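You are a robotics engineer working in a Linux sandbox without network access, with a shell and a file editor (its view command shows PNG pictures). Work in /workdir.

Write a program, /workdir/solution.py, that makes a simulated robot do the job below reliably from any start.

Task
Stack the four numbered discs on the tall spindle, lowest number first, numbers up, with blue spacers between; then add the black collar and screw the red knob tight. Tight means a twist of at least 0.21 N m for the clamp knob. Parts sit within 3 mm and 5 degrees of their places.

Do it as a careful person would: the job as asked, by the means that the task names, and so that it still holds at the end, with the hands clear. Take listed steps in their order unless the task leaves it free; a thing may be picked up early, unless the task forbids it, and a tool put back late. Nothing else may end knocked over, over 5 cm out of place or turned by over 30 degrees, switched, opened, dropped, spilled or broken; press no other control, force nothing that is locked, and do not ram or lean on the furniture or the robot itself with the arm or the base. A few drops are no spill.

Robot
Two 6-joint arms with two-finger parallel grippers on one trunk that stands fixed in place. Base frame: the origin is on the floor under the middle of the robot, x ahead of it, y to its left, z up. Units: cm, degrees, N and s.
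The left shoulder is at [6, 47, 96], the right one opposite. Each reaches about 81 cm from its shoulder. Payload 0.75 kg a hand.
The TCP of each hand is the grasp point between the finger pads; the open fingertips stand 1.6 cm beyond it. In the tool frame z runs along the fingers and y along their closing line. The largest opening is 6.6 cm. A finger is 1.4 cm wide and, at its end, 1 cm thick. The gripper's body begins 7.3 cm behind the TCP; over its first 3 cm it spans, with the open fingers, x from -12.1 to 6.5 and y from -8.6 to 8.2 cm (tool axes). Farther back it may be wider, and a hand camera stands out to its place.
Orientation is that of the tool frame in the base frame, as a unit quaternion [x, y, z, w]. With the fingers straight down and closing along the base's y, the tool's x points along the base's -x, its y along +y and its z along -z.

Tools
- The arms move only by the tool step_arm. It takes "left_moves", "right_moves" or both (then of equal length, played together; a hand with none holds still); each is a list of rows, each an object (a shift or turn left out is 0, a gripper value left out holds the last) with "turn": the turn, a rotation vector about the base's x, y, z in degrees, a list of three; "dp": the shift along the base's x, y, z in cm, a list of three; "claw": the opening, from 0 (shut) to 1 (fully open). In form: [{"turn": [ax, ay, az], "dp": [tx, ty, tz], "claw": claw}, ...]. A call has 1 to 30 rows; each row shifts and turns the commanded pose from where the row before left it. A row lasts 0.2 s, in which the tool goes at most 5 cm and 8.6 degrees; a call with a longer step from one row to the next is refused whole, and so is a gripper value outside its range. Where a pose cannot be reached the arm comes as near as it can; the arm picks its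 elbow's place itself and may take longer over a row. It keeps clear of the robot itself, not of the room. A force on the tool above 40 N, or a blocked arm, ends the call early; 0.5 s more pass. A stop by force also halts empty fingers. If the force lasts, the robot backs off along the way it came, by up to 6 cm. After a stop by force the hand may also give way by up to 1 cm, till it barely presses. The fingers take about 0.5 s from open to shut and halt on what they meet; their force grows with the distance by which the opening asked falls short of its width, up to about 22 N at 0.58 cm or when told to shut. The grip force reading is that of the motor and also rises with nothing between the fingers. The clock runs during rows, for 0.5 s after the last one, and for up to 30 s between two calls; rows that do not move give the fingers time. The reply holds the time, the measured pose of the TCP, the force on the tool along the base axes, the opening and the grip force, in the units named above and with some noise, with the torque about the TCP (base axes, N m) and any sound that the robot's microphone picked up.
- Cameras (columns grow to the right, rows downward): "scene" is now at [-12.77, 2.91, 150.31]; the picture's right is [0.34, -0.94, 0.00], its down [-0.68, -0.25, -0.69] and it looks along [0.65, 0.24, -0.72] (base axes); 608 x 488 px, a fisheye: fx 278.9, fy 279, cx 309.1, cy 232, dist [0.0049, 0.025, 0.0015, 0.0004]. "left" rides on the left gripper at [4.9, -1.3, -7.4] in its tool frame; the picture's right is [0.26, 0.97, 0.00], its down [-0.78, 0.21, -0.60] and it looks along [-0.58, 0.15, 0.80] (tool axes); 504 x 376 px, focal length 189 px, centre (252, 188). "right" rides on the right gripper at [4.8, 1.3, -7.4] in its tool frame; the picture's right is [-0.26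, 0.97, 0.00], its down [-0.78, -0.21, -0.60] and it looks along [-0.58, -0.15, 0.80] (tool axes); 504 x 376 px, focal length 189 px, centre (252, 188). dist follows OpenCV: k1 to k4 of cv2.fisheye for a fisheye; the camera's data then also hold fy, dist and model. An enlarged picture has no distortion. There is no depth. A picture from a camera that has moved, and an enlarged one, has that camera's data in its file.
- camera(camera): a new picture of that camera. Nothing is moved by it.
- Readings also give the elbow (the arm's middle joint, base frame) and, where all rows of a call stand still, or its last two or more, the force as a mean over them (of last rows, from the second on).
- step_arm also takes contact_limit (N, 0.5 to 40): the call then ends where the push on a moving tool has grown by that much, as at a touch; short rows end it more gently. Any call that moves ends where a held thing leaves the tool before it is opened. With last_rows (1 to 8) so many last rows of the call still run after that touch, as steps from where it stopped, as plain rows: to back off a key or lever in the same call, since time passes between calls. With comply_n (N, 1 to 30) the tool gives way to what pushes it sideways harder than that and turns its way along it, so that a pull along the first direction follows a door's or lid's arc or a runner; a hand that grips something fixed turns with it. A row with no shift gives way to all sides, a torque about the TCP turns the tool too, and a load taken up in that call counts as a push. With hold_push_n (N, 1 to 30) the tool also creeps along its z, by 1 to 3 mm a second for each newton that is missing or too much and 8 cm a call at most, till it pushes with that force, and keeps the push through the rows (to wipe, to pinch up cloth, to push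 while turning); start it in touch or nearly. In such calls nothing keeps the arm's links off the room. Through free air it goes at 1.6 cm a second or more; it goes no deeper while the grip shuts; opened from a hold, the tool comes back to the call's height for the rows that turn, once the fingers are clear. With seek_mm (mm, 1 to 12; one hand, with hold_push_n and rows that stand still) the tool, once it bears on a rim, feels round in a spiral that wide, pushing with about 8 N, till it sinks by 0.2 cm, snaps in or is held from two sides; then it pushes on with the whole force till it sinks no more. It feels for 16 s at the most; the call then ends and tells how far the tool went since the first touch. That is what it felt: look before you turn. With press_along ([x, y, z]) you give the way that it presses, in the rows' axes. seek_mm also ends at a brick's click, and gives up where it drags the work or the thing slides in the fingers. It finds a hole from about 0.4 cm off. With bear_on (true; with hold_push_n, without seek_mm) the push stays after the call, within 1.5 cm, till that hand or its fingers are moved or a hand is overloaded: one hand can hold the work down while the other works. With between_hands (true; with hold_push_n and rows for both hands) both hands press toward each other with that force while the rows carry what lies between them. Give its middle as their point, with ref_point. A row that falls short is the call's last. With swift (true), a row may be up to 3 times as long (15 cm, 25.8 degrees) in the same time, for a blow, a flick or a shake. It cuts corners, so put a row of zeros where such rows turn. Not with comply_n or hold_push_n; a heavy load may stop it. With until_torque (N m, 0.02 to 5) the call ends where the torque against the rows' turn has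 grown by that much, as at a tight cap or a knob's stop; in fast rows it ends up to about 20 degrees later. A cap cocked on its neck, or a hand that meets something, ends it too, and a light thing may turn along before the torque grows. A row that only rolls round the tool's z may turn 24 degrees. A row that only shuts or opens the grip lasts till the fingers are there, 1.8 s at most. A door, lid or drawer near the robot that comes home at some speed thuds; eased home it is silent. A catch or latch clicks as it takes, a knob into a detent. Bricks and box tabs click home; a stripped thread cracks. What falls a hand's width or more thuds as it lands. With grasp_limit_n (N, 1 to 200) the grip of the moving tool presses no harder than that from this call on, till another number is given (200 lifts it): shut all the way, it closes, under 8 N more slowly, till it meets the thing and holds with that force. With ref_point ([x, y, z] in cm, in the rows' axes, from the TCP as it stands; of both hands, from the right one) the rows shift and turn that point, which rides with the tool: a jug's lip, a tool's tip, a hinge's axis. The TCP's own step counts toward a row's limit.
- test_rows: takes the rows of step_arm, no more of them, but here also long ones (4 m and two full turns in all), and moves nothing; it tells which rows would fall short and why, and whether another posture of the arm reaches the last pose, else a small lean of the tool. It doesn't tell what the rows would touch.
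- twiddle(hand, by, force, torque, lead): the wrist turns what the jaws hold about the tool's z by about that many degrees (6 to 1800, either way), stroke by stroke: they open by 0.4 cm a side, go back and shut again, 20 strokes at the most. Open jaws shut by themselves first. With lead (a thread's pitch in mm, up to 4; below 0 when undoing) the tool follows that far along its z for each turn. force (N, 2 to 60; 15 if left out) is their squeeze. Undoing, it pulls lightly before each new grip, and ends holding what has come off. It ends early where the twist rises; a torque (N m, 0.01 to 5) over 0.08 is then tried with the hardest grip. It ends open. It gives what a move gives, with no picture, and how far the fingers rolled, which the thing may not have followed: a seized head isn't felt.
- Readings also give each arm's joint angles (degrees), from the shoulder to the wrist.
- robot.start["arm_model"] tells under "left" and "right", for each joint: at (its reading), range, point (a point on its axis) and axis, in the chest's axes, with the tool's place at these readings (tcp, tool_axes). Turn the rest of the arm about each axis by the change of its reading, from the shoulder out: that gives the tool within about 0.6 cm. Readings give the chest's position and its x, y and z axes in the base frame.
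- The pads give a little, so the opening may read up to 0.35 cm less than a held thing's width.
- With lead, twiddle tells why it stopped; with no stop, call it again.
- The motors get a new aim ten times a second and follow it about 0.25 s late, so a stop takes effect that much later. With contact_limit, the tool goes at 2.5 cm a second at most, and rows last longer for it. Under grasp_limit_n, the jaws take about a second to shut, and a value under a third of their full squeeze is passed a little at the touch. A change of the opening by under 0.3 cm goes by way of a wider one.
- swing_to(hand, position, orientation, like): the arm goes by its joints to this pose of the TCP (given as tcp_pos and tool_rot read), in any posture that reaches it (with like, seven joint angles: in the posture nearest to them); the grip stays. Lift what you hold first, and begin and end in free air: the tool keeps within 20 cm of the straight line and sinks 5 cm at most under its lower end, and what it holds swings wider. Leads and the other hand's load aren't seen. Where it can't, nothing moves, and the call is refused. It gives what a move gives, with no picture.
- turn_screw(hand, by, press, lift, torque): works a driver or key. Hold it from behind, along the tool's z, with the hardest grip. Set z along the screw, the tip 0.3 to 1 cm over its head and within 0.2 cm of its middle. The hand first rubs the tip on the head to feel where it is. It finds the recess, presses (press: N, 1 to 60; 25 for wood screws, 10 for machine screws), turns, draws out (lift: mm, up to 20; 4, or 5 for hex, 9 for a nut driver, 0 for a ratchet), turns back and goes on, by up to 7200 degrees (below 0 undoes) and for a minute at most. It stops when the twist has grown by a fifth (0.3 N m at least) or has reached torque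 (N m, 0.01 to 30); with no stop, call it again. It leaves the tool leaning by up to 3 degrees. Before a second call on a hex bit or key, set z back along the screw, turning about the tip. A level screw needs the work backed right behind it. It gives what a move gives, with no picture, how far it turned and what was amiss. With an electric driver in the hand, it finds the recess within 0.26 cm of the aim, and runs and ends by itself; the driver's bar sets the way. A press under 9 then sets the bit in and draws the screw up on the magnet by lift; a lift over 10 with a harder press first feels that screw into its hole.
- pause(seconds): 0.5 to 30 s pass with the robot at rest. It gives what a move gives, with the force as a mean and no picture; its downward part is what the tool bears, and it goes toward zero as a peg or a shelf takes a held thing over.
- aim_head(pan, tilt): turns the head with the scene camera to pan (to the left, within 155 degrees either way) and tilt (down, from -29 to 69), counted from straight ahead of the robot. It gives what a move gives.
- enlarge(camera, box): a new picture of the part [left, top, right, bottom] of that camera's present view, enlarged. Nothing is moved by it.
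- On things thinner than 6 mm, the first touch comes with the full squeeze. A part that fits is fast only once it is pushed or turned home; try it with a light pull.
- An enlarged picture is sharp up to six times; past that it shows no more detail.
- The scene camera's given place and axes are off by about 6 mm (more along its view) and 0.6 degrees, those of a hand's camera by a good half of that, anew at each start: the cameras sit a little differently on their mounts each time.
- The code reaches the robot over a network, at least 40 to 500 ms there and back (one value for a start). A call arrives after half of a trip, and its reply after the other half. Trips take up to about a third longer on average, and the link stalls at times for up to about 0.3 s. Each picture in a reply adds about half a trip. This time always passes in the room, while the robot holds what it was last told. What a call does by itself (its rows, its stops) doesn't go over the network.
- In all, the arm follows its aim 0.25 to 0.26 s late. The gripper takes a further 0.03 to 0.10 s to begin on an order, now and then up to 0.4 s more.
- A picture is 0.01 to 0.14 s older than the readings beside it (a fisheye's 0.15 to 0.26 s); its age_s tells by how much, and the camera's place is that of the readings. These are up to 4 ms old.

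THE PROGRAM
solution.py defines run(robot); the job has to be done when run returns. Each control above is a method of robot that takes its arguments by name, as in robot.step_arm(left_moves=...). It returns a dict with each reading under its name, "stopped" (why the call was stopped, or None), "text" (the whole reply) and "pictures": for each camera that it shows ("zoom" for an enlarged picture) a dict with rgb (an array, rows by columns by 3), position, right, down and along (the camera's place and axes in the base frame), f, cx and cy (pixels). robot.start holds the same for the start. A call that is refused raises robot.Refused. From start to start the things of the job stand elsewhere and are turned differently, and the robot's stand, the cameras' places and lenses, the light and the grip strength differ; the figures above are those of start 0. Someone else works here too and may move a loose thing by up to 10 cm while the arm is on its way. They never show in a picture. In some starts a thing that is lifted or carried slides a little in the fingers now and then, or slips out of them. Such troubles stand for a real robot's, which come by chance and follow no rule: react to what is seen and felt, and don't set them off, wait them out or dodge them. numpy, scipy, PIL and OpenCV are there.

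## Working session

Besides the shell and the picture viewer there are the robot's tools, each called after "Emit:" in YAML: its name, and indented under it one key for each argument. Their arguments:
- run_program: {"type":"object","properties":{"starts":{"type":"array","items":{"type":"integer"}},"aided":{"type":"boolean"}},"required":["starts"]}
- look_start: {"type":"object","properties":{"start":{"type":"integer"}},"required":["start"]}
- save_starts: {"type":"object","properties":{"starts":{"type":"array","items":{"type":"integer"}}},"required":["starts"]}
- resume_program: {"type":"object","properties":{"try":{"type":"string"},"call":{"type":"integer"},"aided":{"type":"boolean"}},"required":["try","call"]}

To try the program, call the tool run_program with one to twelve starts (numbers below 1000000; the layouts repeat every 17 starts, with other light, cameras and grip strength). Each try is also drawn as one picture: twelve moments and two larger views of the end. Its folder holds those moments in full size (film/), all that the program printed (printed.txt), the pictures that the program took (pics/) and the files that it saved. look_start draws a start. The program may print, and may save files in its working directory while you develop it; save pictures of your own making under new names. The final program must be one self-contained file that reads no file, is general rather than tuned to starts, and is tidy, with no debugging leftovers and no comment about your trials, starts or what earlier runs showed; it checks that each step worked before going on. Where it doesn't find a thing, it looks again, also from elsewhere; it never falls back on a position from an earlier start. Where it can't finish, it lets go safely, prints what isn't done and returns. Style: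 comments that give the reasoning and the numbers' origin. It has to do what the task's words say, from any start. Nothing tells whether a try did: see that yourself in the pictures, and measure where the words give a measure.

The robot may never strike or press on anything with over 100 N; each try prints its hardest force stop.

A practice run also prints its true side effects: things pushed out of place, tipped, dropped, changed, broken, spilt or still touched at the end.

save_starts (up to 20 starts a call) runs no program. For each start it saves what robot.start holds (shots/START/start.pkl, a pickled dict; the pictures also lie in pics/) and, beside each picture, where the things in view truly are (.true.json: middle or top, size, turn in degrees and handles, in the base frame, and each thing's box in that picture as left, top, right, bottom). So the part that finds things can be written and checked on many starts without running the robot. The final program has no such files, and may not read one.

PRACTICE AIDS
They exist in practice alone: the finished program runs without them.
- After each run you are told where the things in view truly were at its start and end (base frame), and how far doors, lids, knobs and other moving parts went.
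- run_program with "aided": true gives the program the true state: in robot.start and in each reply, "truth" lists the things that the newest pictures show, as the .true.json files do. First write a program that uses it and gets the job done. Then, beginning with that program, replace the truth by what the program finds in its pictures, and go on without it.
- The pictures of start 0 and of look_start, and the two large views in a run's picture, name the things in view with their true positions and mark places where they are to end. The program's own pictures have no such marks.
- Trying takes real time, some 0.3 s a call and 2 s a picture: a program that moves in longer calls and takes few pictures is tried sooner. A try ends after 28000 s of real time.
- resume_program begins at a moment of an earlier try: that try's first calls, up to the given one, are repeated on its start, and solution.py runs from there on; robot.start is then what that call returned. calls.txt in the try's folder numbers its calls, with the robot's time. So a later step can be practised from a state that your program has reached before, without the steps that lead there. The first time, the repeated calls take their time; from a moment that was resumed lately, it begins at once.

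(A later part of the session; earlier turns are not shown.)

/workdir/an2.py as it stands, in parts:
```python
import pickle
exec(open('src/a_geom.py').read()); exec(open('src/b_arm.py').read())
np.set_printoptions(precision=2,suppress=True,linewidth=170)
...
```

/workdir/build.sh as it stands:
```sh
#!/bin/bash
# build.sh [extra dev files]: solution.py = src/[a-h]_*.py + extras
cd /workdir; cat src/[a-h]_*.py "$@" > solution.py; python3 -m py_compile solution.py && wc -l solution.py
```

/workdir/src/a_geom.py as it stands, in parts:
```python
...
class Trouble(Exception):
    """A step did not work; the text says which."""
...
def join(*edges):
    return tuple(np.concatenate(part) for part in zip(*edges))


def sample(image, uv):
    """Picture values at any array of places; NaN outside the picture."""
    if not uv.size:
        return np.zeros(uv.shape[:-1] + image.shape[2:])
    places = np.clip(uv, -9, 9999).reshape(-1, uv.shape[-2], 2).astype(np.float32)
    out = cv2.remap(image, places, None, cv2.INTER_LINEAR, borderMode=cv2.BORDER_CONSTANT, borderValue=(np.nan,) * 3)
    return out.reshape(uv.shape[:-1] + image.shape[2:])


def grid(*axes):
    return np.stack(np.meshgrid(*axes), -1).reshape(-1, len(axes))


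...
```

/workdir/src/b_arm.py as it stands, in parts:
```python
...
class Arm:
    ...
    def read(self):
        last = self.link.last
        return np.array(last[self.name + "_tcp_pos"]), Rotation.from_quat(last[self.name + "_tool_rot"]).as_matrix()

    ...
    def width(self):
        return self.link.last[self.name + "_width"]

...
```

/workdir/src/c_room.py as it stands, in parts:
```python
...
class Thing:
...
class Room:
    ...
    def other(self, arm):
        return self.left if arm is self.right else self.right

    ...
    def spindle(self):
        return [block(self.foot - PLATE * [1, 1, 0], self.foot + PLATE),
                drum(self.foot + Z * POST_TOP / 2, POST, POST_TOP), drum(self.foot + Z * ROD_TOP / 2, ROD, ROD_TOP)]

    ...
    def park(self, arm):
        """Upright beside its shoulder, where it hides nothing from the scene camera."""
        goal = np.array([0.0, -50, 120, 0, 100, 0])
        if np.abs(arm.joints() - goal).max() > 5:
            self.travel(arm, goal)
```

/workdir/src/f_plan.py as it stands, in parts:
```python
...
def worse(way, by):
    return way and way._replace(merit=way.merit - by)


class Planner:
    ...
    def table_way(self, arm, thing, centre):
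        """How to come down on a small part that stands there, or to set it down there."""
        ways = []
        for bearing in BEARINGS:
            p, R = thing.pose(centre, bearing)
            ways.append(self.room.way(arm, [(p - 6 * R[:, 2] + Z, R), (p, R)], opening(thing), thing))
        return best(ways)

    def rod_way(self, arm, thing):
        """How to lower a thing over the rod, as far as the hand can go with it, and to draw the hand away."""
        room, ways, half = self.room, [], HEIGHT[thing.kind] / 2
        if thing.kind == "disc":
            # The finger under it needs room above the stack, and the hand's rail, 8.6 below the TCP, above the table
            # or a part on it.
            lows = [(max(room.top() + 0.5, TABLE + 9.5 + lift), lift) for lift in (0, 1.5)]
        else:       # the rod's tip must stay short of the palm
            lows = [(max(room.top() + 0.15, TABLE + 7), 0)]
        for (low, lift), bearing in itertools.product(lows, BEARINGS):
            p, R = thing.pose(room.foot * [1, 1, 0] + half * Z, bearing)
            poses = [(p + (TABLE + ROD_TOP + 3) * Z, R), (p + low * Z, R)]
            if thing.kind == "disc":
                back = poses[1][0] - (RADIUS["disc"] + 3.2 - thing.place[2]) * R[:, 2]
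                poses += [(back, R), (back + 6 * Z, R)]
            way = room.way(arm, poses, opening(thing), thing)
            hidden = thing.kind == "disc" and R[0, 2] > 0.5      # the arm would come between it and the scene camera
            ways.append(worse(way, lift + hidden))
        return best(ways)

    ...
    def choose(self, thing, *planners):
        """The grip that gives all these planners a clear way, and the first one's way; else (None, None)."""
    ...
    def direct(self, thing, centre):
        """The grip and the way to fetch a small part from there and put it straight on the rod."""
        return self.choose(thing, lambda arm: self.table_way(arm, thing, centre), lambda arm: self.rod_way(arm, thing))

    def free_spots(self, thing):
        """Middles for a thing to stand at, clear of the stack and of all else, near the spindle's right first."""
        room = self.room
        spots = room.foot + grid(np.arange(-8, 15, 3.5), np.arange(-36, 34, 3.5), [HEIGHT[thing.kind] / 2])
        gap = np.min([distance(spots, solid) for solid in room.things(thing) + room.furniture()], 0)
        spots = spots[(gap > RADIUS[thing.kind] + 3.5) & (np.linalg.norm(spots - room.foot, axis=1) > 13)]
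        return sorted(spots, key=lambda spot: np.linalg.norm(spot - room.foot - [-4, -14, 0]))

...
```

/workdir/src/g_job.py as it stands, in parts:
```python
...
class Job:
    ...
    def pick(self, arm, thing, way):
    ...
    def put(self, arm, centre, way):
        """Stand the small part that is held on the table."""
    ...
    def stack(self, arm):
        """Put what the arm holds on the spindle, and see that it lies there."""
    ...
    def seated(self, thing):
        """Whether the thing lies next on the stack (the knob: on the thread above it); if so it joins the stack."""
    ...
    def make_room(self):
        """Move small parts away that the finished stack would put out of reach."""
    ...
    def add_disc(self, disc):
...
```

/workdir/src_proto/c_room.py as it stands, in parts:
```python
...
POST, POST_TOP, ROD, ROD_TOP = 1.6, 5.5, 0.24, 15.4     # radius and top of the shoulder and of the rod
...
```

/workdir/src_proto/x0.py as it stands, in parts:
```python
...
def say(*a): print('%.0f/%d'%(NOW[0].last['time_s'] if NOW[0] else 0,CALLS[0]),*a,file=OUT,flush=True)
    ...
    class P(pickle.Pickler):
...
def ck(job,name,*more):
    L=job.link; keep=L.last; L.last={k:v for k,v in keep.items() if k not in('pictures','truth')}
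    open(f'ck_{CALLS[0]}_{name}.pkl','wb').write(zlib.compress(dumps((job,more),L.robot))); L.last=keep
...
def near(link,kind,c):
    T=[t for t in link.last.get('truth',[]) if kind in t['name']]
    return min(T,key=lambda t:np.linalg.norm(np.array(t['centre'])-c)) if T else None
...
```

```bash
cd /workdir && cat src/g_job.py src/x0.py lib.py t2.py mont.py
```

```text
# ---------------------------------------------------------------- the job

ATTEMPTS = 5
# Where a part is offered to the rod: as measured, twice, then round about. It finds the tip from 0.2 cm off.
OFFERS = [np.zeros(3)] * 2 + [0.25 * heading(angle) for angle in (0, 120, 240, 60, 180, 300)]
TIGHT = 0.21        # N m, as asked
FIRM = 0.32         # what is aimed at, since the torque is read to about 0.03 and the pads slip at about 0.35


class Job:
    def __init__(self, robot):
        self.link = Link(robot)
        self.room = Room(self.link)
        self.finder, self.planner = Finder(self.room), Planner(self.room)
        self.left, self.right = self.room.left, self.room.right
        self.tight = False

    def run(self):
        room, finder = self.room, self.finder
        for arm in (self.right, self.left):
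            room.park(arm)
        finder.fixture()
        finder.survey()
        finder.calibrate(self.right, [0, 0, 2])
        finder.calibrate(self.left, [3, 19, 2])
        discs = finder.numbers()
        self.retry(self.make_room)
        for disc in discs:
            self.retry(self.add_disc, disc)
            self.retry(self.add_part, "collar" if disc is discs[-1] else "spacer")
        self.retry(self.add_part, "knob")
        self.retry(self.tighten)

    def retry(self, step, *arguments):
        for left in reversed(range(ATTEMPTS)):
            try:
                return step(*arguments)
            except (Trouble, self.link.robot.Refused) as trouble:
                if not left:
                    raise
                print(f"{trouble}; trying again")
                self.let_go()

    def let_go(self):
        """Set down what is still held, and draw both arms back."""
        for arm in (self.right, self.left):
            if arm.held and self.holds(arm):
                self.set_down(arm)
            arm.held = None
            self.room.park(arm)

    # ------------------------------------------------------------ gripping and setting down

    def holds(self, arm):
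        """Whether the opening is that of the thing; the pads' give takes up to 0.35 cm off it."""
        thing = arm.held
        return -0.35 < arm.width() - (HEIGHT["disc"] if thing.kind == "disc" else 2 * RADIUS[thing.kind]) < 0.2

    def enter(self, arm, way):
        self.room.travel(arm, way.q)
        arm.exit = [way.poses[0]]
        if arm.held and not self.holds(arm):
            raise Trouble(f"the {arm.held} has slipped out of the fingers")

    def close_on(self, arm, thing):
        """Shut the fingers and note how the thing then lies in them."""
        arm.grip(0)
        p, R = arm.pose()
        thing.place, thing.up, arm.held = (thing.centre - p) @ R * [1, 0, 1], thing.face @ R, thing
        if not self.holds(arm):
            self.release(arm, opening(thing))
            raise Trouble(f"the fingers did not get the {thing}")

    def release(self, arm, *widths):
        arm.held = None
        arm.grip(*widths)

    def pick(self, arm, thing, way):
        arm.grip(opening(thing))
        self.enter(arm, way)
        (high, R), (p, _) = way.poses
        offset = p - thing.centre
        if thing.kind != "disc":
            # A look from high up, one with the fingertips just above it, and one before they shut.
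            self.finder.on_table(arm, thing)
            arm.glide(thing.centre + offset + 0.4 * (high - p), R)
            self.finder.on_table(arm, thing)
        arm.glide(thing.centre + offset, R)
        arm.settle(thing.centre + offset, R)
        if thing.kind != "disc":
            self.finder.on_table(arm, thing)
        self.close_on(arm, thing)
        self.room.loose.remove(thing)
        arm.leave()

    def put(self, arm, centre, way):
        """Stand the small part that is held on the table."""
        thing, R = arm.held, way.poses[0][1]
        self.enter(arm, way)
        self.finder.in_hand(arm)
        arm.settle(centre + 0.15 * Z - R @ thing.place, R)
        self.release(arm, opening(thing))
        thing.centre = centre
        self.room.loose.append(thing)
        arm.leave()

    def set_down(self, arm):
        thing = arm.held
        arm.leave()
        for centre in self.planner.free_spots(thing):
            way = self.planner.table_way(arm, thing, centre)
            if way and way.gap > 0.5:
                return self.put(arm, centre, way)
        raise Trouble(f"there is no place to set the {thing} down")

    # ------------------------------------------------------------ onto the rod

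    def thread(self, arm, way):
        """Get the held thing's bore over the rod's tip, by sight and by a light touch."""
        thing, R = arm.held, way.poses[0][1]
        middle = self.room.foot + (ROD_TOP + HEIGHT[thing.kind] / 2) * Z       # when it bears on the tip

        def miss(goal):
            p, axes = arm.pose()
            return p + axes @ thing.place - goal

        self.enter(arm, way)
        for tried, offer in enumerate(OFFERS):
            arm.glide(middle + 1.2 * Z - R @ thing.place, R, 0.6)
            if not self.holds(arm):
                raise Trouble(f"the {thing} has slipped out of the fingers")
            self.finder.in_hand(arm)
            R = rot(np.degrees(np.cross(R @ thing.up, Z))) @ R
            aim = middle + offer - R @ thing.place
            arm.settle(aim + 0.8 * Z, R)
            # Going down all the while, no joint turns about, and what one step misses by is made up in the next.
            for height in (0.6, 0.4, 0.2):
                arm.glide(aim + height * Z, R, free=False)
                aim -= 0.6 * miss(middle + offer + height * Z)
            # The joints are soft: where the tip is in the way the hand stays behind, at some 3 N a millimetre.
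            reached = miss(middle)[2]
            NOTE('cross',self,arm,thing,miss(middle+offer))
            for height in np.arange(0, -0.9, -0.2):
                arm.glide(aim + height * Z, R, free=False)
                before, reached = reached, miss(middle)[2]
                NOTE('step',self,arm,thing,height,miss(middle))
                if before - reached < 0.08 and reached - height > 0.22 + 0.02 * tried:
                    break
            if reached < (0.2 - SEATED if thing.kind == "knob" else -0.5):
                return R
        raise Trouble(f"the {thing} does not go onto the rod")

    def stack(self, arm):
        """Put what the arm holds on the spindle, and see that it lies there."""
        room, thing = self.room, arm.held
        way = self.planner.rod_way(arm, thing)
        NOTE('rod',self,arm,thing,way and (way.gap,way.q))
        if way is None or way.gap < 0:
            raise Trouble(f"the {arm.name} hand has no room at the spindle")
        low = (way.poses[1][0] + way.poses[1][1] @ thing.place)[2]
        R = self.thread(arm, way)
        if thing.kind != "knob":
            arm.glide(np.r_[room.foot[:2], low] - R @ thing.place, R, 0.5, free=False)
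        if thing.kind == "disc":
            # The lower finger sinks as they open, and so lets the disc down to its seat.
            arm.exit = way.poses[2:]
            self.release(arm, *np.linspace(0.6, min(2 * (low - room.top()) + 0.1, OPEN), 8))
        else:
            self.release(arm, opening(thing))
        if not self.seated(thing):
            raise Trouble(f"the {thing} does not lie on the stack")

    def seated(self, thing):
        """Whether the thing lies next on the stack (the knob: on the thread above it); if so it joins the stack."""
        room = self.room
        seat = TABLE + ROD_TOP - SEATED if thing.kind == "knob" else room.top()
        height = self.finder.height_on_rod(thing.kind, seat - 0.6, seat + 0.6)
        NOTE('seated',self,None,thing,height and height-seat)
        if height is None or abs(height - seat) > 0.3:
            return False
        thing.centre, thing.axis = np.r_[room.foot[:2], seat + HEIGHT[thing.kind] / 2], 2
        room.stack.append(thing)
        return True

    # ------------------------------------------------------------ the steps

    def make_room(self):
        """Move small parts away that the finished stack would put out of reach."""
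        room = self.room
        for kind in COUNTS:
            for thing in [thing for thing in room.loose if thing.kind == kind]:
                stack, room.stack = room.stack, [Thing("disc", room.foot + z * Z) for z in (5.8, 8.2, 10.6, 13)]
                near = np.linalg.norm(thing.centre - room.foot) < 15
                grip, way = self.planner.choose(thing, lambda arm: self.planner.table_way(arm, thing, thing.centre))
                room.stack = stack
                if near and (grip is None or abs(grip.lean) > 30 or way.gap < 0.8):
                    self.shift(thing)

    def shift(self, thing):
        """Take a small part to a spot from which it can go straight onto the rod."""
        planner = self.planner
        for spot in planner.free_spots(thing)[:40:3]:
            grip, way = planner.choose(thing, lambda arm: planner.table_way(arm, thing, thing.centre),
                                       lambda arm: planner.table_way(arm, thing, spot))
            if grip and planner.direct(thing, spot)[0]:
                NOTE('shift',self,grip.arm,thing,grip.lean,way.gap,spot)
                self.room.park(self.room.other(grip.arm))
                self.pick(grip.arm, thing, way)
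                return self.put(grip.arm, spot, planner.table_way(grip.arm, thing, spot))
        raise Trouble(f"no hand can get at the {thing}")

    def add_part(self, kind):
        if self.seated(Thing(kind, self.room.foot)):    # it may have slipped from the fingers once it was on the rod
            return
        parts = sorted(self.finder.parts(kind), key=lambda thing: np.linalg.norm(thing.centre - self.room.foot))
        for thing in parts:
            grip, way = self.planner.direct(thing, thing.centre)
            if grip:
                break
        else:
            self.shift(thing)
            grip, way = self.planner.direct(thing, thing.centre)
        NOTE('plan',self,grip.arm,thing,grip.lean,way.gap,way.q)
        self.room.park(self.room.other(grip.arm))
        self.pick(grip.arm, thing, way)
        self.stack(grip.arm)

    def add_disc(self, disc):
        if disc not in self.room.loose:
            if self.seated(disc):
                return
            raise Trouble(f"the {disc} is lost")
        self.finder.survey()
        # Only the right hand has room to hold a disc level over the spindle; far ones the left hand brings to it.
        way = self.planner.rack_way(self.right, disc)
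        other = None if way and way.gap > 2 else self.planner.rack_way(self.left, disc)
        arm, way = (self.left, other) if other and (not way or other.gap > way.gap + 0.7) else (self.right, way)
        NOTE('plan',self,arm,disc,way and (way.gap,way.q))
        if way is None or way.gap < 0.3:
            raise Trouble(f"no hand can get at the {disc}")
        self.pick(arm, disc, way)
        if arm is self.left:
            self.hand_over(disc)
        self.stack(self.right)

    def hand_over(self, disc):
        left, right = self.left, self.right
        offer = self.planner.offer_way(disc)
        self.enter(left, offer)
        p, R = left.pose()
        disc.centre, disc.face = p + R @ disc.place, R @ disc.up
        way = self.planner.take_way(disc.centre, disc.face, disc)
        NOTE('take',self,right,disc,way and (way.gap,way.q))
        right.grip(DISC_OPENING)
        self.enter(right, way)
        right.settle(*way.poses[1])
        self.close_on(right, disc)
        left.exit, right.exit = offer.poses[1:], []
        self.release(left, DISC_OPENING)
        self.room.park(left)

    def tighten(self):
        """Turn the knob down in strokes, 30 degrees at a time, watching the wrist's torque."""
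        room, knob = self.room, self.room.stack[-1]
        # It sinks 0.45 cm on its way; the fingertips stay above the collar all the while.
        knob.centre[2] = room.top() - HEIGHT["knob"] / 2 + 0.2
        arm, stroke = self.planner.stroke(knob)
        p, R, _ = arm.true(stroke[0])
        way = room.way(arm, [(p - 5 * R[:, 2], R), (p, R)], opening(knob), knob)
        NOTE('stroke',self,arm,knob,len(stroke),stroke[0],stroke[-1])
        room.park(room.other(arm))
        arm.grip(opening(knob))
        room.travel(arm, arm.line(stroke[0], *way.poses[0], 2.0)[-1])
        torques = []
        while not self.tight:
            arm.exit = [way.poses[0]]
            arm.settle(p, R, 0.12)
            self.close_on(arm, knob)
            arm.held = None
            try:
                for k in range(0, len(stroke) - 1, 5):
                    arm.follow(stroke[k:k + 6])
                    torques.append(arm.twist())
                    # While the knob runs free, the reading is the wrist's own friction.
                    free = np.median(torques[:20])
                    if len(torques) > 3 and torques[-1] - free > 0.15:
                        torques[-1] = np.mean([self.link.call("pause", seconds=0.5) and arm.twist() for _ in range(4)])
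                    NOTE('twist',self,arm,knob,torques[-1]-free)
                    if len(torques) > 3 and (torques[-1] - free > FIRM or min(torques[-5:]) - free > TIGHT + 0.02):
                        self.tight = True
                        break
            finally:
                arm.exit = [(arm.pose()[0] + 5 * Z, arm.pose()[1])]
                arm.grip(opening(knob))
            if len(torques) > 150:       # twice the 6.5 turns that the free thread allows
                raise Trouble("the knob does not get tight")
            if not self.tight:
                arm.follow(stroke[::-1])
        room.park(arm)


def run(robot):
    job = Job(robot)
    try:
        job.run()
        print("The discs are stacked and the knob is tight.")
    except (Trouble, robot.Refused) as trouble:
        print(f"Not done: {trouble}. On the spindle: {', '.join(map(str, job.room.stack)) or 'nothing'}.")
        with contextlib.suppress(Trouble, robot.Refused):
            job.let_go()
import pickle,traceback,io,base64,zlib
np.set_printoptions(precision=2,suppress=True,linewidth=190)
OUT=open('log.txt','w'); LOG=[]; CALLS=[0]; NOW=[None]; STATE=None
_call=Link.call
def _counted(self,name,**k):
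    CALLS[0]+=1; NOW[0]=self
    try: r=_call(self,name,**k)
    except self.robot.Refused as e:
        say('REFUSED',name,str(e)[:200]); raise
    if r.get('stopped'): say('STOPPED',name,r['stopped'][:150])
    return r
Link.call=_counted
def say(*a): print('%.0f/%d'%(NOW[0].last['time_s'] if NOW[0] else 0,CALLS[0]),*a,file=OUT,flush=True)
def dumps(x,robot):
    class P(pickle.Pickler):
        def persistent_id(s,o):
            if o is robot: return 'robot'
            if isinstance(o,type) and globals().get(o.__name__) is o and o.__module__==__name__: return o.__name__
    f=io.BytesIO(); P(f,3).dump(x); return f.getvalue()
def ck(job,name,*more):
    L=job.link; keep=L.last; L.last={k:v for k,v in keep.items() if k not in('pictures','truth')}
    open(f'ck_{CALLS[0]}_{name}.pkl','wb').write(zlib.compress(dumps((job,more),L.robot))); L.last=keep
def restore(robot):
    class U(pickle.Unpickler):
        def persistent_load(s,i): return robot if i=='robot' else globals()[i]
    job,more=U(io.BytesIO(zlib.decompress(base64.b64decode(STATE)))).load(); NOW[0]=job.link; job.link.last.update(robot.start)
    return (job,*more)
def near(link,kind,c):
    T=[t for t in link.last.get('truth',[]) if kind in t['name']]
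    return min(T,key=lambda t:np.linalg.norm(np.array(t['centre'])-c)) if T else None
def slim(x): return x and {k:(y.astype(np.uint8) if k=='rgb' else y) for k,y in x.__dict__.items() if k not in('tone','whole')}
import glob,pickle,json,sys,time
for f in sorted(glob.glob('/workdir/src/[a-h]_*.py')): exec(compile(open(f).read(),f,'exec'))
from mont import mont
np.set_printoptions(precision=2,suppress=True,linewidth=190)
class Fake:
    class Refused(Exception): pass
    def __init__(s,start): s.start=start
def fake(n): return Link(Fake(pickle.load(open(f'/workdir/shots/{n%17}/start.pkl','rb'))))
def truth(n):
    th={}
    for c in ['scene','left','right']:
        for t in json.load(open(f'/workdir/shots/{n%17}/pics/000_{c}.true.json'))['things']: th[(t['name'].split()[-1],tuple(t['centre']))]=1
    if n%17==0: th[('collar',(58.5,14.5,80.6))]=1
    D=np.array([c for k,c in th if k=='disc'])
    return np.array([D[:,0].min()+3.0,D[:,1].min()-13.87,80]),[(k,np.array(c)) for k,c in th]
def setq(arm,q):
    p,R,_=arm.forward(q); L=arm.link.last
    L[arm.name+'_tcp_pos']=p; L[arm.name+'_tool_rot']=Rotation.from_matrix(R).as_quat(); L[arm.name+'_joint angles']=np.insert(q,2,0)
def dots(im,view,P,col=(0,0,255),k=1):
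    for t in (view.project(np.asarray(P).reshape(-1,3))+.5)*k:
        if abs(t).max()<1e4: cv2.circle(im,(int(t[0]),int(t[1])),0,col)
def bgr(view,k=1):
    im=np.ascontiguousarray(view.rgb[:,:,::-1].astype(np.uint8))
    return cv2.resize(im,None,fx=k,fy=k,interpolation=cv2.INTER_CUBIC) if k!=1 else im
def q_from_picture(a,pic,near):
    st=a.link.robot.start; first=View(st['pictures'][a.name]); p0,R0=a.read(st); v=View(pic)
    R=v.R@first.R.T@R0; p=v.C-R@R0.T@(first.C-p0)
    return min(a.inverse(p,R),key=lambda q:np.abs(q-near).sum())
def survey_data(n):
    import re
    S,L=pickle.load(open(f'/workdir/runs/008_start{n}/log.pkl','rb'))
    Q=[np.array(re.search(r'\[(.*?)\]',l).group(1).split(),float) for l in open(f'/workdir/runs/008_start{n}/log.txt') if '[' in l]
    return S+[-.2,-.02,0],L,Q
def unslim(d):
    if d is None: return None
    v=View(dict(rgb=d['rgb'],position=d['C'],right=d['R'][:,0],down=d['R'][:,1],along=d['R'][:,2],f=d['f'],cx=d['centre'][0]+.5,cy=d['centre'][1]+.5))
    if 'given' in d: v.given=d['given']
    return v
exec(open('lib.py').read())
def NOTE(*a): pass
for n in (map(int,sys.argv[1:]) if sys.argv[1:] else range(17)):
    job=Job(Fake(pickle.load(open(f'/workdir/shots/{n}/start.pkl','rb')))); room=job.room; P=job.planner; S,T=truth(n); room.foot=S; t0=time.time()
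    for a in(room.left,room.right): setq(a,np.array([0.0,-50,120,0,100,0]))
    discs=[Thing('disc',S+RACKS[i],0) for i in(2,1,0,3)]
    room.loose=discs+[Thing(k,c) for k,c in T if k!='disc']; out=[]
    room.stack=[Thing("disc", room.foot + z * Z) for z in (5.8, 8.2, 10.6, 13)]
    for th in room.loose[4:]:
        if np.linalg.norm(th.centre-S)<15:
            g,w=P.choose(th,lambda arm:P.table_way(arm,th,th.centre))
            if g is None or abs(g.lean)>30 or w.gap<.8:
                room.stack,keep=[],room.stack; g,w=P.choose(th,lambda arm:P.table_way(arm,th,th.centre)); out.append(f'SHIFT {th} {g and (g.arm.name[0],g.lean,round(w.gap,1))}'); th.centre=P.free_spots(th)[0]; room.stack=keep
    room.stack=[]
    def add(th):
        room.loose.remove(th); th.centre=np.r_[S[:2],room.top()+HEIGHT[th.kind]/2]; th.axis=2; room.stack.append(th)
    def part(kind):
        th=min([t for t in room.loose if t.kind==kind],key=lambda t:np.linalg.norm(t.centre-S)); g,w=P.direct(th,th.centre)
        out.append(f'{kind[:2]} '+(f'{g.arm.name[0]}{g.lean} {w.gap:.1f}/{P.rod_way(g.arm,th).gap:.1f}' if g else 'RELAY')); add(th)
    for d in discs:
        w=P.rack_way(room.right,d); o=None if w and w.gap>2 else P.rack_way(room.left,d)
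        arm,w=(room.left,o) if o and (not w or o.gap>w.gap+.7) else (room.right,w)
        p,R=w.poses[1]; d.place,d.up=(d.centre-p)@R,d.face@R; s=f'D {arm.name[0]} {w.gap:.1f} x{d.place[0]:.0f}'
        if arm is room.left:
            of=P.offer_way(d); setq(arm,of.q); tk=P.take_way(HANDOVER,-X,d); s+=f' take {tk.gap:.1f}'; p,R=tk.poses[1]; d.place,d.up=(HANDOVER-p)@R,d.face@R; setq(arm,np.array([0.0,-50,120,0,100,0]))
        r=P.rod_way(room.right,d); s+=f' rod {r.gap:.1f}@{r.poses[1][0][2]:.0f},{np.degrees(np.arctan2(*r.poses[0][1][1::-1,2])):.0f}'; out.append(s); add(d)
        part('collar' if d is discs[-1] else 'spacer')
    part('knob'); arm,st=P.stroke(room.stack[-1]); out.append(f'stroke {arm.name[0]} {6*len(st)-6} up{room.stack[-1].up[0]:.1f}')
    print(n,' | '.join(out),'%.0fs'%(time.time()-t0),flush=True)
import sys,cv2,numpy as np
def mont(files,out,cols=2,scale=1.0,label=True):
    ims=[]
    for f in files:
        im=cv2.imread(f) if isinstance(f,str) else f.copy()
        if scale!=1: im=cv2.resize(im,None,fx=scale,fy=scale,interpolation=cv2.INTER_CUBIC if scale>1 else cv2.INTER_AREA)
        if label and isinstance(f,str): cv2.putText(im,'/'.join(f.split('/')[-3::2])[:-4],(4,14),0,0.45,(0,255,255),1)
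        ims.append(im)
    h=max(i.shape[0] for i in ims); w=max(i.shape[1] for i in ims)
    rows=(len(ims)+cols-1)//cols
    M=np.zeros((rows*h,cols*w,3),np.uint8)
    for k,im in enumerate(ims):
        M[k//cols*h:k//cols*h+im.shape[0],k%cols*w:k%cols*w+im.shape[1]]=im
    cv2.imwrite(out,M)
if __name__=='__main__':
    mont(sys.argv[3:],'pics/m.png',int(sys.argv[1]),float(sys.argv[2]))
```

```bash
cd /workdir && python3 - <<'E'
import re
s=open('src/g_job.py').read()
a=s.index('    def make_room(self):'); b=s.index('    def add_disc(self, disc):')
s=s[:a]+'''    def make_room(self):
        """Move small parts away that the finished stack would put out of reach."""
        for thing in [thing for thing in self.room.loose if thing.kind != "disc"]:
            if self.planner.hemmed_in(thing):
                self.shift(thing)

    def shift(self, thing):
        """Take a small part to a spot from which it can go straight onto the rod. False if no hand can."""
        planner = self.planner
        if planner.choose(thing, lambda arm: planner.table_way(arm, thing, thing.centre))[0] is None:
            return False
        for spot in planner.free_spots(thing)[:40:3]:
            if planner.direct(thing, spot)[0]:
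                grip, way = planner.choose(thing, lambda arm: planner.table_way(arm, thing, thing.centre),
                                           lambda arm: planner.table_way(arm, thing, spot))
                if grip:
                    NOTE('shift',self,grip.arm,thing,grip.lean,way.gap,spot)
                    self.room.park(self.room.other(grip.arm))
                    self.pick(grip.arm, thing, way)
                    self.put(grip.arm, spot, planner.table_way(grip.arm, thing, spot))
                    return True
        return False

    def add_part(self, kind):
        if self.seated(Thing(kind, self.room.foot)):    # it may have slipped from the fingers once it was on the rod
            return
        parts = sorted(self.finder.parts(kind), key=lambda thing: np.linalg.norm(thing.centre - self.room.foot))
        for relay, thing in itertools.product((False, True), parts):
            if relay and not self.shift(thing):
                continue
            grip, way = self.planner.direct(thing, thing.centre)
            if grip:
                NOTE('plan',self,grip.arm,thing,grip.lean,way.gap,way.q)
                self.room.park(self.room.other(grip.arm))
                self.pick(grip.arm, thing, way)
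                return self.stack(grip.arm)
        raise Trouble(f"no hand can get at the {kind}")

'''+s[b:]
open('src/g_job.py','w').write(s)
s=open('src/f_plan.py').read()
s=s.replace('''    def free_spots(self, thing):''','''    def hemmed_in(self, thing):
        """Whether a small part will be hard to get at once the discs have gone from the racks to the spindle."""
        later = Planner(copy.copy(self.room))
        later.room.loose = [other for other in self.room.loose if other.kind != "disc"]
        later.room.stack = [Thing("disc", self.room.foot + (POST_TOP + 0.3 + 2.4 * k) * Z) for k in range(4)]
        if np.linalg.norm(thing.centre - self.room.foot) > 15:
            return False
        grip, way = later.choose(thing, lambda arm: later.table_way(arm, thing, thing.centre))
        return grip is None or abs(grip.lean) > 30 or way.gap < 0.8

    def free_spots(self, thing):''')
s=s.replace("ways.append(worse(way, lift + hidden))","ways.append(worse(way, lift + 2 * hidden))")
open('src/f_plan.py','w').write(s)
s=open('t2.py').read()
a=s.index('    room.stack=[Thing("disc"'); b=s.index('    room.stack=[]\n')
s=s[:a]+'''    for th in room.loose[4:]:
        if P.hemmed_in(th):
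            g,w=P.choose(th,lambda arm:P.table_way(arm,th,th.centre)); out.append(f'SHIFT {th} {th.centre-S} {g and (g.arm.name[0],g.lean,round(w.gap,1))}'); th.centre=P.free_spots(th)[0]
'''+s[b:]
open('t2.py','w').write(s)
E
cat > src/x5.py <<'E'
def tru(job,thing,c=None):
    t=near(job.link,thing.kind,thing.centre if c is None else c)
    return None if t is None else np.array(t['centre'])
def NOTE(tag,job,arm,thing,*v):
    say(tag,arm and arm.name,thing,*[round(float(x),3) if isinstance(x,(float,np.floating)) else x for x in v])
    if tag in('plan','stroke'): pass
print_=print
def print(*a,**k):
    if 'file' in k: return print_(*a,**k)
    say('PRINT',*a); print_(*a)
_m=measure; MEAS=[]; QUIET=[0]
def measure(view,kind,centres,face,shift,turn=np.eye(3)/100):
    r=_m(view,kind,centres,face,shift,turn)
    if not QUIET[0]:
        t=near(NOW[0],kind,centres.mean(0)); e=t and r and r[0]-t['centre']
        say('  measure',kind,np.array(LAST),r and r[0],'vs guess',r and r[0]-centres.mean(0),'err',e)
        MEAS.append((CALLS[0],cv2.imencode('.jpg',view.rgb.astype(np.uint8),[1,97])[1],{k:x for k,x in view.__dict__.items() if k not in('tone','whole','rgb')},kind,centres.astype(np.float32),face,shift,turn,r,t))
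    return r
_st=standing
def standing(view,kind,places):
    QUIET[0]=1; r=_st(view,kind,places); QUIET[0]=0
    return r
def wrap(cls,name,after=None,before=None):
    f=getattr(cls,name)
    def g(self,*a,**k):
        if before: before(self,*a)
        r=f(self,*a,**k)
        if after: after(self,r,*a)
        return r
    setattr(cls,name,g)
JOB=[None]
wrap(Finder,'fixture',lambda s,r:say('foot',s.room.foot,s.eyes.correction))
wrap(Finder,'survey',lambda s,r:say('survey',*[f'{t}{t.centre[:2]}' for t in s.room.loose if t.kind!='disc']))
wrap(Finder,'calibrate',lambda s,r,arm,t:say('calib',arm.name,len(arm.sightings),arm.errors,*[f'{t}{t.centre[:2]}' for t in s.room.loose if t.kind!='disc']))
wrap(Finder,'in_hand',lambda s,r,arm:say('in_hand',r,arm.held.place,arm.held.up,arm.width()))
wrap(Job,'close_on',lambda s,r,arm,t:say('closed',arm.name,t,arm.width(),t.place))
def _ck(job,step,*a):
    E=job.finder.eyes; keep=E.lenses; E.lenses={k:dict(v,rgb=np.zeros_like(v['rgb'])) for k,v in keep.items()}
    ck(job,step.__name__+''.join(str(x).replace(' ','') for x in a)); E.lenses=keep
wrap(Job,'retry',None,_ck)
_run=run
def run(robot):
    import time; t0=time.process_time()
    try: _run(robot)
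    except Exception: say(traceback.format_exc()); print_(traceback.format_exc()[-700:])
    say('cpu',time.process_time()-t0); pickle.dump(MEAS,open('meas.pkl','wb'))
E
./build.sh src/x0.py src/x5.py; (timeout 550 python3 t2.py 2 3 4 10 11 13 > t2.out 2>&1; cat t2.out)
```

```text
1587 solution.py
2 D r 5.5 x0 rod 2.2@90,123 | sp r15 3.0/1.1 | D l 5.6 x0 take 4.2 rod 2.2@90,123 | sp r0 4.0/2.1 | D r 5.6 x0 rod 2.4@91,123 | sp r0 3.4/2.1 | D r 4.4 x0 rod 2.4@94,123 | co r0 2.1/2.7 | kn r0 11.0/2.1 | stroke r 282 up0.0 8s
3 SHIFT knob [-5.1   2.87  1.  ] ('r', 30, np.float64(1.0)) | D r 5.0 x-0 rod 2.2@90,18 | sp r15 3.2/1.1 | D l 5.6 x0 take 4.2 rod 0.4@90,63 | sp r0 5.2/2.1 | D r 5.6 x0 rod 2.4@91,63 | sp r0 10.5/2.1 | D l 5.6 x0 take 4.2 rod 2.4@94,108 | co r0 5.3/2.7 | kn r0 3.5/2.1 | stroke r 282 up0.0 11s
4 SHIFT collar [6.8  2.57 0.6 ] ('r', 0, np.float64(0.8)) | D r 5.4 x-0 rod 0.9@90,123 | sp r15 2.1/1.1 | D r 3.7 x-0 rod 0.9@90,123 | sp r0 2.9/2.1 | D r 5.6 x0 rod 2.4@91,63 | sp r0 5.9/2.1 | D r 4.6 x0 rod 2.4@94,108 | co r0 4.0/2.7 | kn r0 5.7/2.1 | stroke r 282 up0.0 9s
10 D r 3.2 x0 rod 0.2@90,63 | sp r15 3.2/1.1 | D l 5.6 x0 take 4.2 rod 1.9@90,63 | sp r0 7.4/2.1 | D r 3.9 x0 rod 2.4@91,63 | sp r0 9.3/2.1 | D l 5.6 x0 take 4.2 rod 2.4@94,63 | co r15 3.1/2.7 | kn l30 0.7/2.1 | stroke r 282 up0.0 10s
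11 SHIFT knob [-7.8  -0.23  1.  ] ('r', 0, np.float64(1.7)) | D r 5.6 x0 rod 2.2@90,138 | sp r15 3.0/1.1 | D r 5.6 x-0 rod 2.2@90,138 | sp r0 3.7/2.1 | D r 5.6 x0 rod 2.4@91,123 | sp r0 6.0/2.1 | D r 5.3 x0 rod 2.4@94,123 | co r0 3.5/2.7 | kn r0 3.5/2.1 | stroke r 282 up0.0 8s
13 D r 2.9 x3 rod 0.5@90,78 | sp r15 3.0/1.1 | D l 5.6 x0 take 4.2 rod 1.2@90,93 | sp r15 3.4/2.1 | D r 2.8 x1 rod 2.3@91,93 | sp r15 3.7/2.1 | D l 5.5 x0 take 4.2 rod 2.4@94,108 | co r15 3.4/2.7 | kn r15 7.6/2.1 | stroke r 162 up-0.3 9s
```

Emit:
run_program:
  starts: [52,53,56,57,58,59]
  aided: true

```text
start 52: the program ran to its end; ended at 10 s after 7 calls; force stops 0; side effects: none; picture: runs/018_start52/film.png
truly, at the start (base frame, cm): numbered disc middle [41.8, -6.7, 85.8], turned -90.0 degrees; spacer middle [32.7, -30.6, 80.9], turned 106.0 degrees; numbered disc middle [29.8, 6.8, 85.8], turned -90.0 degrees; spacer middle [28.5, -35.7, 80.9], turned -90.0 degrees; numbered disc middle [29.8, -6.7, 85.8], turned -90.0 degrees; spacer middle [28.5, -41.9, 80.9], turned -90.0 degrees; numbered disc middle [41.8, 6.8, 85.8], turned -90.0 degrees; clamp collar middle [42.7, -41.7, 80.6], turned -171.0 degrees; clamp knob middle [39.4, -33.3, 81.0], turned -138.0 degrees
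truly, at the end (base frame, cm): numbered disc middle [41.8, -6.7, 85.8], turned -90.0 degrees; spacer middle [32.7, -30.6, 80.9], turned 106.0 degrees; numbered disc middle [29.8, 6.8, 85.8], turned -90.0 degrees; spacer middle [28.5, -35.7, 80.9], turned -90.0 degrees; numbered disc middle [29.8, -6.7, 85.8], turned -90.0 degrees; spacer middle [28.5, -41.9, 80.9], turned -90.0 degrees; numbered disc middle [41.8, 6.8, 85.8], turned -90.0 degrees; clamp collar middle [42.7, -41.7, 80.6], turned -171.0 degrees; clamp knob middle [39.4, -33.3, 81.0], turned -138.0 degrees
y", line 785, in standing
    centres = centres[view.shows(centres + Z * HEIGHT[kind] / 2)]
                      ~~~~~~~~~~^^^^^^^^^^^^^^^^^^^^^^^^^^^^^^^^
  File "solution.py", line 124, in shows
    return np.isfinite(sample(self.tone, self.project(points)))
                       ~~~~~~^^^^^^^^^^^^^^^^^^^^^^^^^^^^^^^^^
  File "solution.py", line 68, in sample
    out = cv2.remap(image, places, None, cv2.INTER_LINEAR, borderMode=cv2.BORDER_CONSTANT, borderValue=(np.nan,) * 3)
cv2.error: OpenCV(4.12.0) /io/opencv/modules/imgproc/src/imgwarp.cpp:1713: error: (-215:Assertion failed) dst.cols < SHRT_MAX && dst.rows < SHRT_MAX && src.cols < SHRT_MAX && src.rows < SHRT_MAX in function 'remap'

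start 53: the program ran to its end; ended at 9 s after 7 calls; force stops 0; side effects: none; picture: runs/018_start53/film.png
truly, at the start (base frame, cm): numbered disc middle [41.8, 3.3, 85.8], turned -90.0 degrees; spacer middle [28.7, -17.3, 80.9], turned 99.0 degrees; numbered disc middle [29.8, 16.8, 85.8], turned -90.0 degrees; spacer middle [28.5, -25.7, 80.9], turned -90.0 degrees; numbered disc middle [29.8, 3.3, 85.8], turned -90.0 degrees; spacer middle [28.5, -31.9, 80.9], turned -90.0 degrees; numbered disc middle [41.8, 16.8, 85.8], turned -90.0 degrees; clamp collar middle [36.7, 3.2, 80.6], turned 45.0 degrees; clamp knob middle [34.0, -34.4, 81.0], turned 152.0 degrees
truly, at the end (base frame, cm): numbered disc middle [41.8, 3.3, 85.8], turned -90.0 degrees; spacer middle [28.7, -17.3, 80.9], turned 99.0 degrees; numbered disc middle [29.8, 16.8, 85.8], turned -90.0 degrees; spacer middle [28.5, -25.7, 80.9], turned -90.0 degrees; numbered disc middle [29.8, 3.3, 85.8], turned -90.0 degrees; spacer middle [28.5, -31.9, 80.9], turned -90.0 degrees; numbered disc middle [41.8, 16.8, 85.8], turned -90.0 degrees; clamp collar middle [36.7, 3.2, 80.6], turned 45.0 degrees; clamp knob middle [34.0, -34.4, 81.0], turned 152.0 degrees
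y", line 785, in standing
    centres = centres[view.shows(centres + Z * HEIGHT[kind] / 2)]
                      ~~~~~~~~~~^^^^^^^^^^^^^^^^^^^^^^^^^^^^^^^^
  File "solution.py", line 124, in shows
    return np.isfinite(sample(self.tone, self.project(points)))
                       ~~~~~~^^^^^^^^^^^^^^^^^^^^^^^^^^^^^^^^^
  File "solution.py", line 68, in sample
    out = cv2.remap(image, places, None, cv2.INTER_LINEAR, borderMode=cv2.BORDER_CONSTANT, borderValue=(np.nan,) * 3)
cv2.error: OpenCV(4.12.0) /io/opencv/modules/imgproc/src/imgwarp.cpp:1713: error: (-215:Assertion failed) dst.cols < SHRT_MAX && dst.rows < SHRT_MAX && src.cols < SHRT_MAX && src.rows < SHRT_MAX in function 'remap'

start 56: the program ran to its end; ended at 9 s after 7 calls; force stops 0; side effects: none; picture: runs/018_start56/film.png
truly, at the start (base frame, cm): numbered disc middle [56.8, -1.7, 85.8], turned -90.0 degrees; spacer middle [43.5, -24.5, 80.9], turned -90.0 degrees; numbered disc middle [44.8, 11.8, 85.8], turned -90.0 degrees; spacer middle [43.5, -30.7, 80.9], turned -90.0 degrees; numbered disc middle [44.8, -1.7, 85.8], turned -90.0 degrees; spacer middle [43.5, -36.9, 80.9], turned -90.0 degrees; numbered disc middle [56.8, 11.8, 85.8], turned -90.0 degrees; clamp collar middle [60.4, -25.2, 80.6], turned -88.0 degrees; clamp knob middle [58.7, -33.4, 81.0], turned 175.0 degrees
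truly, at the end (base frame, cm): numbered disc middle [56.8, -1.7, 85.8], turned -90.0 degrees; spacer middle [43.5, -24.5, 80.9], turned -90.0 degrees; numbered disc middle [44.8, 11.8, 85.8], turned -90.0 degrees; spacer middle [43.5, -30.7, 80.9], turned -90.0 degrees; numbered disc middle [44.8, -1.7, 85.8], turned -90.0 degrees; spacer middle [43.5, -36.9, 80.9], turned -90.0 degrees; numbered disc middle [56.8, 11.8, 85.8], turned -90.0 degrees; clamp collar middle [60.4, -25.2, 80.6], turned -88.0 degrees; clamp knob middle [58.7, -33.4, 81.0], turned 175.0 degrees
y", line 785, in standing
    centres = centres[view.shows(centres + Z * HEIGHT[kind] / 2)]
                      ~~~~~~~~~~^^^^^^^^^^^^^^^^^^^^^^^^^^^^^^^^
  File "solution.py", line 124, in shows
    return np.isfinite(sample(self.tone, self.project(points)))
                       ~~~~~~^^^^^^^^^^^^^^^^^^^^^^^^^^^^^^^^^
  File "solution.py", line 68, in sample
    out = cv2.remap(image, places, None, cv2.INTER_LINEAR, borderMode=cv2.BORDER_CONSTANT, borderValue=(np.nan,) * 3)
cv2.error: OpenCV(4.12.0) /io/opencv/modules/imgproc/src/imgwarp.cpp:1713: error: (-215:Assertion failed) dst.cols < SHRT_MAX && dst.rows < SHRT_MAX && src.cols < SHRT_MAX && src.rows < SHRT_MAX in function 'remap'

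start 57: the program ran to its end; ended at 12 s after 7 calls; force stops 0; side effects: none; picture: runs/018_start57/film.png
truly, at the start (base frame, cm): numbered disc middle [51.8, 3.3, 85.8], turned -90.0 degrees; spacer middle [38.5, -19.5, 80.9], turned -90.0 degrees; numbered disc middle [39.8, 16.8, 85.8], turned -90.0 degrees; spacer middle [38.5, -25.7, 80.9], turned -90.0 degrees; numbered disc middle [39.8, 3.3, 85.8], turned -90.0 degrees; spacer middle [37.4, -38.3, 80.9], turned -126.0 degrees; numbered disc middle [51.8, 16.8, 85.8], turned -90.0 degrees; clamp collar middle [45.0, 0.0, 80.6], turned 57.0 degrees; clamp knob middle [56.1, -37.6, 81.0], turned -119.0 degrees
truly, at the end (base frame, cm): numbered disc middle [51.8, 3.3, 85.8], turned -90.0 degrees; spacer middle [38.5, -19.5, 80.9], turned -90.0 degrees; numbered disc middle [39.8, 16.8, 85.8], turned -90.0 degrees; spacer middle [38.5, -25.7, 80.9], turned -90.0 degrees; numbered disc middle [39.8, 3.3, 85.8], turned -90.0 degrees; spacer middle [37.4, -38.3, 80.9], turned -126.0 degrees; numbered disc middle [51.8, 16.8, 85.8], turned -90.0 degrees; clamp collar middle [45.0, 0.0, 80.6], turned 57.0 degrees; clamp knob middle [56.1, -37.6, 81.0], turned -119.0 degrees
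y", line 785, in standing
    centres = centres[view.shows(centres + Z * HEIGHT[kind] / 2)]
                      ~~~~~~~~~~^^^^^^^^^^^^^^^^^^^^^^^^^^^^^^^^
  File "solution.py", line 124, in shows
    return np.isfinite(sample(self.tone, self.project(points)))
                       ~~~~~~^^^^^^^^^^^^^^^^^^^^^^^^^^^^^^^^^
  File "solution.py", line 68, in sample
    out = cv2.remap(image, places, None, cv2.INTER_LINEAR, borderMode=cv2.BORDER_CONSTANT, borderValue=(np.nan,) * 3)
cv2.error: OpenCV(4.12.0) /io/opencv/modules/imgproc/src/imgwarp.cpp:1713: error: (-215:Assertion failed) dst.cols < SHRT_MAX && dst.rows < SHRT_MAX && src.cols < SHRT_MAX && src.rows < SHRT_MAX in function 'remap'

start 58: the program ran to its end; ended at 8 s after 7 calls; force stops 0; side effects: none; picture: runs/018_start58/film.png
truly, at the start (base frame, cm): numbered disc middle [41.8, -1.7, 85.8], turned -90.0 degrees; spacer middle [28.5, -24.5, 80.9], turned -90.0 degrees; numbered disc middle [29.8, 11.8, 85.8], turned -90.0 degrees; spacer middle [26.9, -29.2, 80.9], turned -95.0 degrees; numbered disc middle [29.8, -1.7, 85.8], turned -90.0 degrees; spacer middle [27.1, -38.5, 80.9], turned -12.0 degrees; numbered disc middle [41.8, 11.8, 85.8], turned -90.0 degrees; clamp collar middle [34.2, 5.1, 80.6], turned 22.0 degrees; clamp knob middle [40.4, -19.1, 81.0], turned -17.0 degrees
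truly, at the end (base frame, cm): numbered disc middle [41.8, -1.7, 85.8], turned -90.0 degrees; spacer middle [28.5, -24.5, 80.9], turned -90.0 degrees; numbered disc middle [29.8, 11.8, 85.8], turned -90.0 degrees; spacer middle [26.9, -29.2, 80.9], turned -95.0 degrees; numbered disc middle [29.8, -1.7, 85.8], turned -90.0 degrees; spacer middle [27.1, -38.5, 80.9], turned -12.0 degrees; numbered disc middle [41.8, 11.8, 85.8], turned -90.0 degrees; clamp collar middle [34.2, 5.1, 80.6], turned 22.0 degrees; clamp knob middle [40.4, -19.1, 81.0], turned -17.0 degrees
y", line 785, in standing
    centres = centres[view.shows(centres + Z * HEIGHT[kind] / 2)]
                      ~~~~~~~~~~^^^^^^^^^^^^^^^^^^^^^^^^^^^^^^^^
  File "solution.py", line 124, in shows
    return np.isfinite(sample(self.tone, self.project(points)))
                       ~~~~~~^^^^^^^^^^^^^^^^^^^^^^^^^^^^^^^^^
  File "solution.py", line 68, in sample
    out = cv2.remap(image, places, None, cv2.INTER_LINEAR, borderMode=cv2.BORDER_CONSTANT, borderValue=(np.nan,) * 3)
cv2.error: OpenCV(4.12.0) /io/opencv/modules/imgproc/src/imgwarp.cpp:1713: error: (-215:Assertion failed) dst.cols < SHRT_MAX && dst.rows < SHRT_MAX && src.cols < SHRT_MAX && src.rows < SHRT_MAX in function 'remap'

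start 59: the program ran to its end; ended at 9 s after 7 calls; force stops 0; side effects: none; picture: runs/018_start59/film.png
truly, at the start (base frame, cm): numbered disc middle [46.8, -1.7, 85.8], turned -90.0 degrees; spacer middle [33.5, -24.5, 80.9], turned -90.0 degrees; numbered disc middle [34.8, 11.8, 85.8], turned -90.0 degrees; spacer middle [33.6, -32.7, 80.9], turned -90.0 degrees; numbered disc middle [34.8, -1.7, 85.8], turned -90.0 degrees; spacer middle [45.5, -47.2, 80.9], turned -132.0 degrees; numbered disc middle [46.8, 11.8, 85.8], turned -90.0 degrees; clamp collar middle [57.6, -7.4, 80.6], turned 163.0 degrees; clamp knob middle [56.5, -17.7, 81.0], turned 176.0 degrees
truly, at the end (base frame, cm): numbered disc middle [46.8, -1.7, 85.8], turned -90.0 degrees; spacer middle [33.5, -24.5, 80.9], turned -90.0 degrees; numbered disc middle [34.8, 11.8, 85.8], turned -90.0 degrees; spacer middle [33.6, -32.7, 80.9], turned -90.0 degrees; numbered disc middle [34.8, -1.7, 85.8], turned -90.0 degrees; spacer middle [45.5, -47.2, 80.9], turned -132.0 degrees; numbered disc middle [46.8, 11.8, 85.8], turned -90.0 degrees; clamp collar middle [57.6, -7.4, 80.6], turned 163.0 degrees; clamp knob middle [56.5, -17.7, 81.0], turned 176.0 degrees
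y", line 785, in standing
    centres = centres[view.shows(centres + Z * HEIGHT[kind] / 2)]
                      ~~~~~~~~~~^^^^^^^^^^^^^^^^^^^^^^^^^^^^^^^^
  File "solution.py", line 124, in shows
    return np.isfinite(sample(self.tone, self.project(points)))
                       ~~~~~~^^^^^^^^^^^^^^^^^^^^^^^^^^^^^^^^^
  File "solution.py", line 68, in sample
    out = cv2.remap(image, places, None, cv2.INTER_LINEAR, borderMode=cv2.BORDER_CONSTANT, borderValue=(np.nan,) * 3)
cv2.error: OpenCV(4.12.0) /io/opencv/modules/imgproc/src/imgwarp.cpp:1713: error: (-215:Assertion failed) dst.cols < SHRT_MAX && dst.rows < SHRT_MAX && src.cols < SHRT_MAX && src.rows < SHRT_MAX in function 'remap'
```

```bash
cd /workdir && python3 - <<'E'
s=open('src/a_geom.py').read()
a=s.index('    if not uv.size:'); b=s.index('def grid(')
s=s[:a]+'''    n = uv.size // 2
    places = np.zeros((n // 1024 + 1, 1024, 2), np.float32)     # remap takes no rows longer than 32767
    places.reshape(-1, 2)[:n] = np.clip(uv, -9, 9999).reshape(-1, 2)
    out = cv2.remap(image, places, None, cv2.INTER_LINEAR, borderMode=cv2.BORDER_CONSTANT, borderValue=(np.nan,) * 3)
    return out.reshape(-1, *image.shape[2:])[:n].reshape(uv.shape[:-1] + image.shape[2:])


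'''+s[b:]
open('src/a_geom.py','w').write(s)
E
ls runs/018_start53 runs/018_start53/pics; cat runs/018_start53/log.txt | head -5; cat p4.py | head -40; ls runs | grep 008
```

```text
runs/018_start53:
calls.txt
film
film.png
log.txt
meas.pkl
pics
printed.txt
solution.py

runs/018_start53/pics:
000_left.json
000_left.png
000_right.json
000_right.png
000_scene.json
000_scene.png
005_scene.json
005_scene.png
006_zoom.json
006_zoom.png
007_zoom.json
007_zoom.png
008_zoom.json
008_zoom.png
5/6 foot [ 33.25 -10.5   80.  ] [-0.1   0.28 -0.06  0.44  0.05 -0.06]
5/7 Traceback (most recent call last):
  File "solution.py", line 1585, in run
    try: _run(robot)
         ~~~~^^^^^^^
exec(open('lib.py').read()); DEBUG=1
def setup(n,S=None):
    room=Room(fake(n)); room.foot=np.array([40.,-10,80]) if S is None else S
    room.loose=[Thing('disc',c) for c in room.foot+RACKS]; return room
if __name__=='__main__':
  for n in (17,18,19,20,21,22,23,7,25,26,30,32):
    S,L,Q=survey_data(n); t=time.time()
    v=View(L[1][2]['pictures']['zoom']); room=setup(n); foot=find_foot(v,room); room=setup(n,foot)
    v2=View(L[2][2]['pictures']['zoom']); fit=locate(v2,room,SCENE_SPREAD)
    print(n,foot-S,fit and (fit.x,fit.hits),'%.1f'%(time.time()-t))
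    v3=View(L[3][2]['pictures']['zoom']).moved(fit.x)
    print([read_number(v3,d) for d in room.loose],int(v3.f))
008_start17
008_start18
008_start19
008_start20
008_start21
008_start22
008_start23
008_start25
008_start26
008_start30
008_start32
008_start7
```

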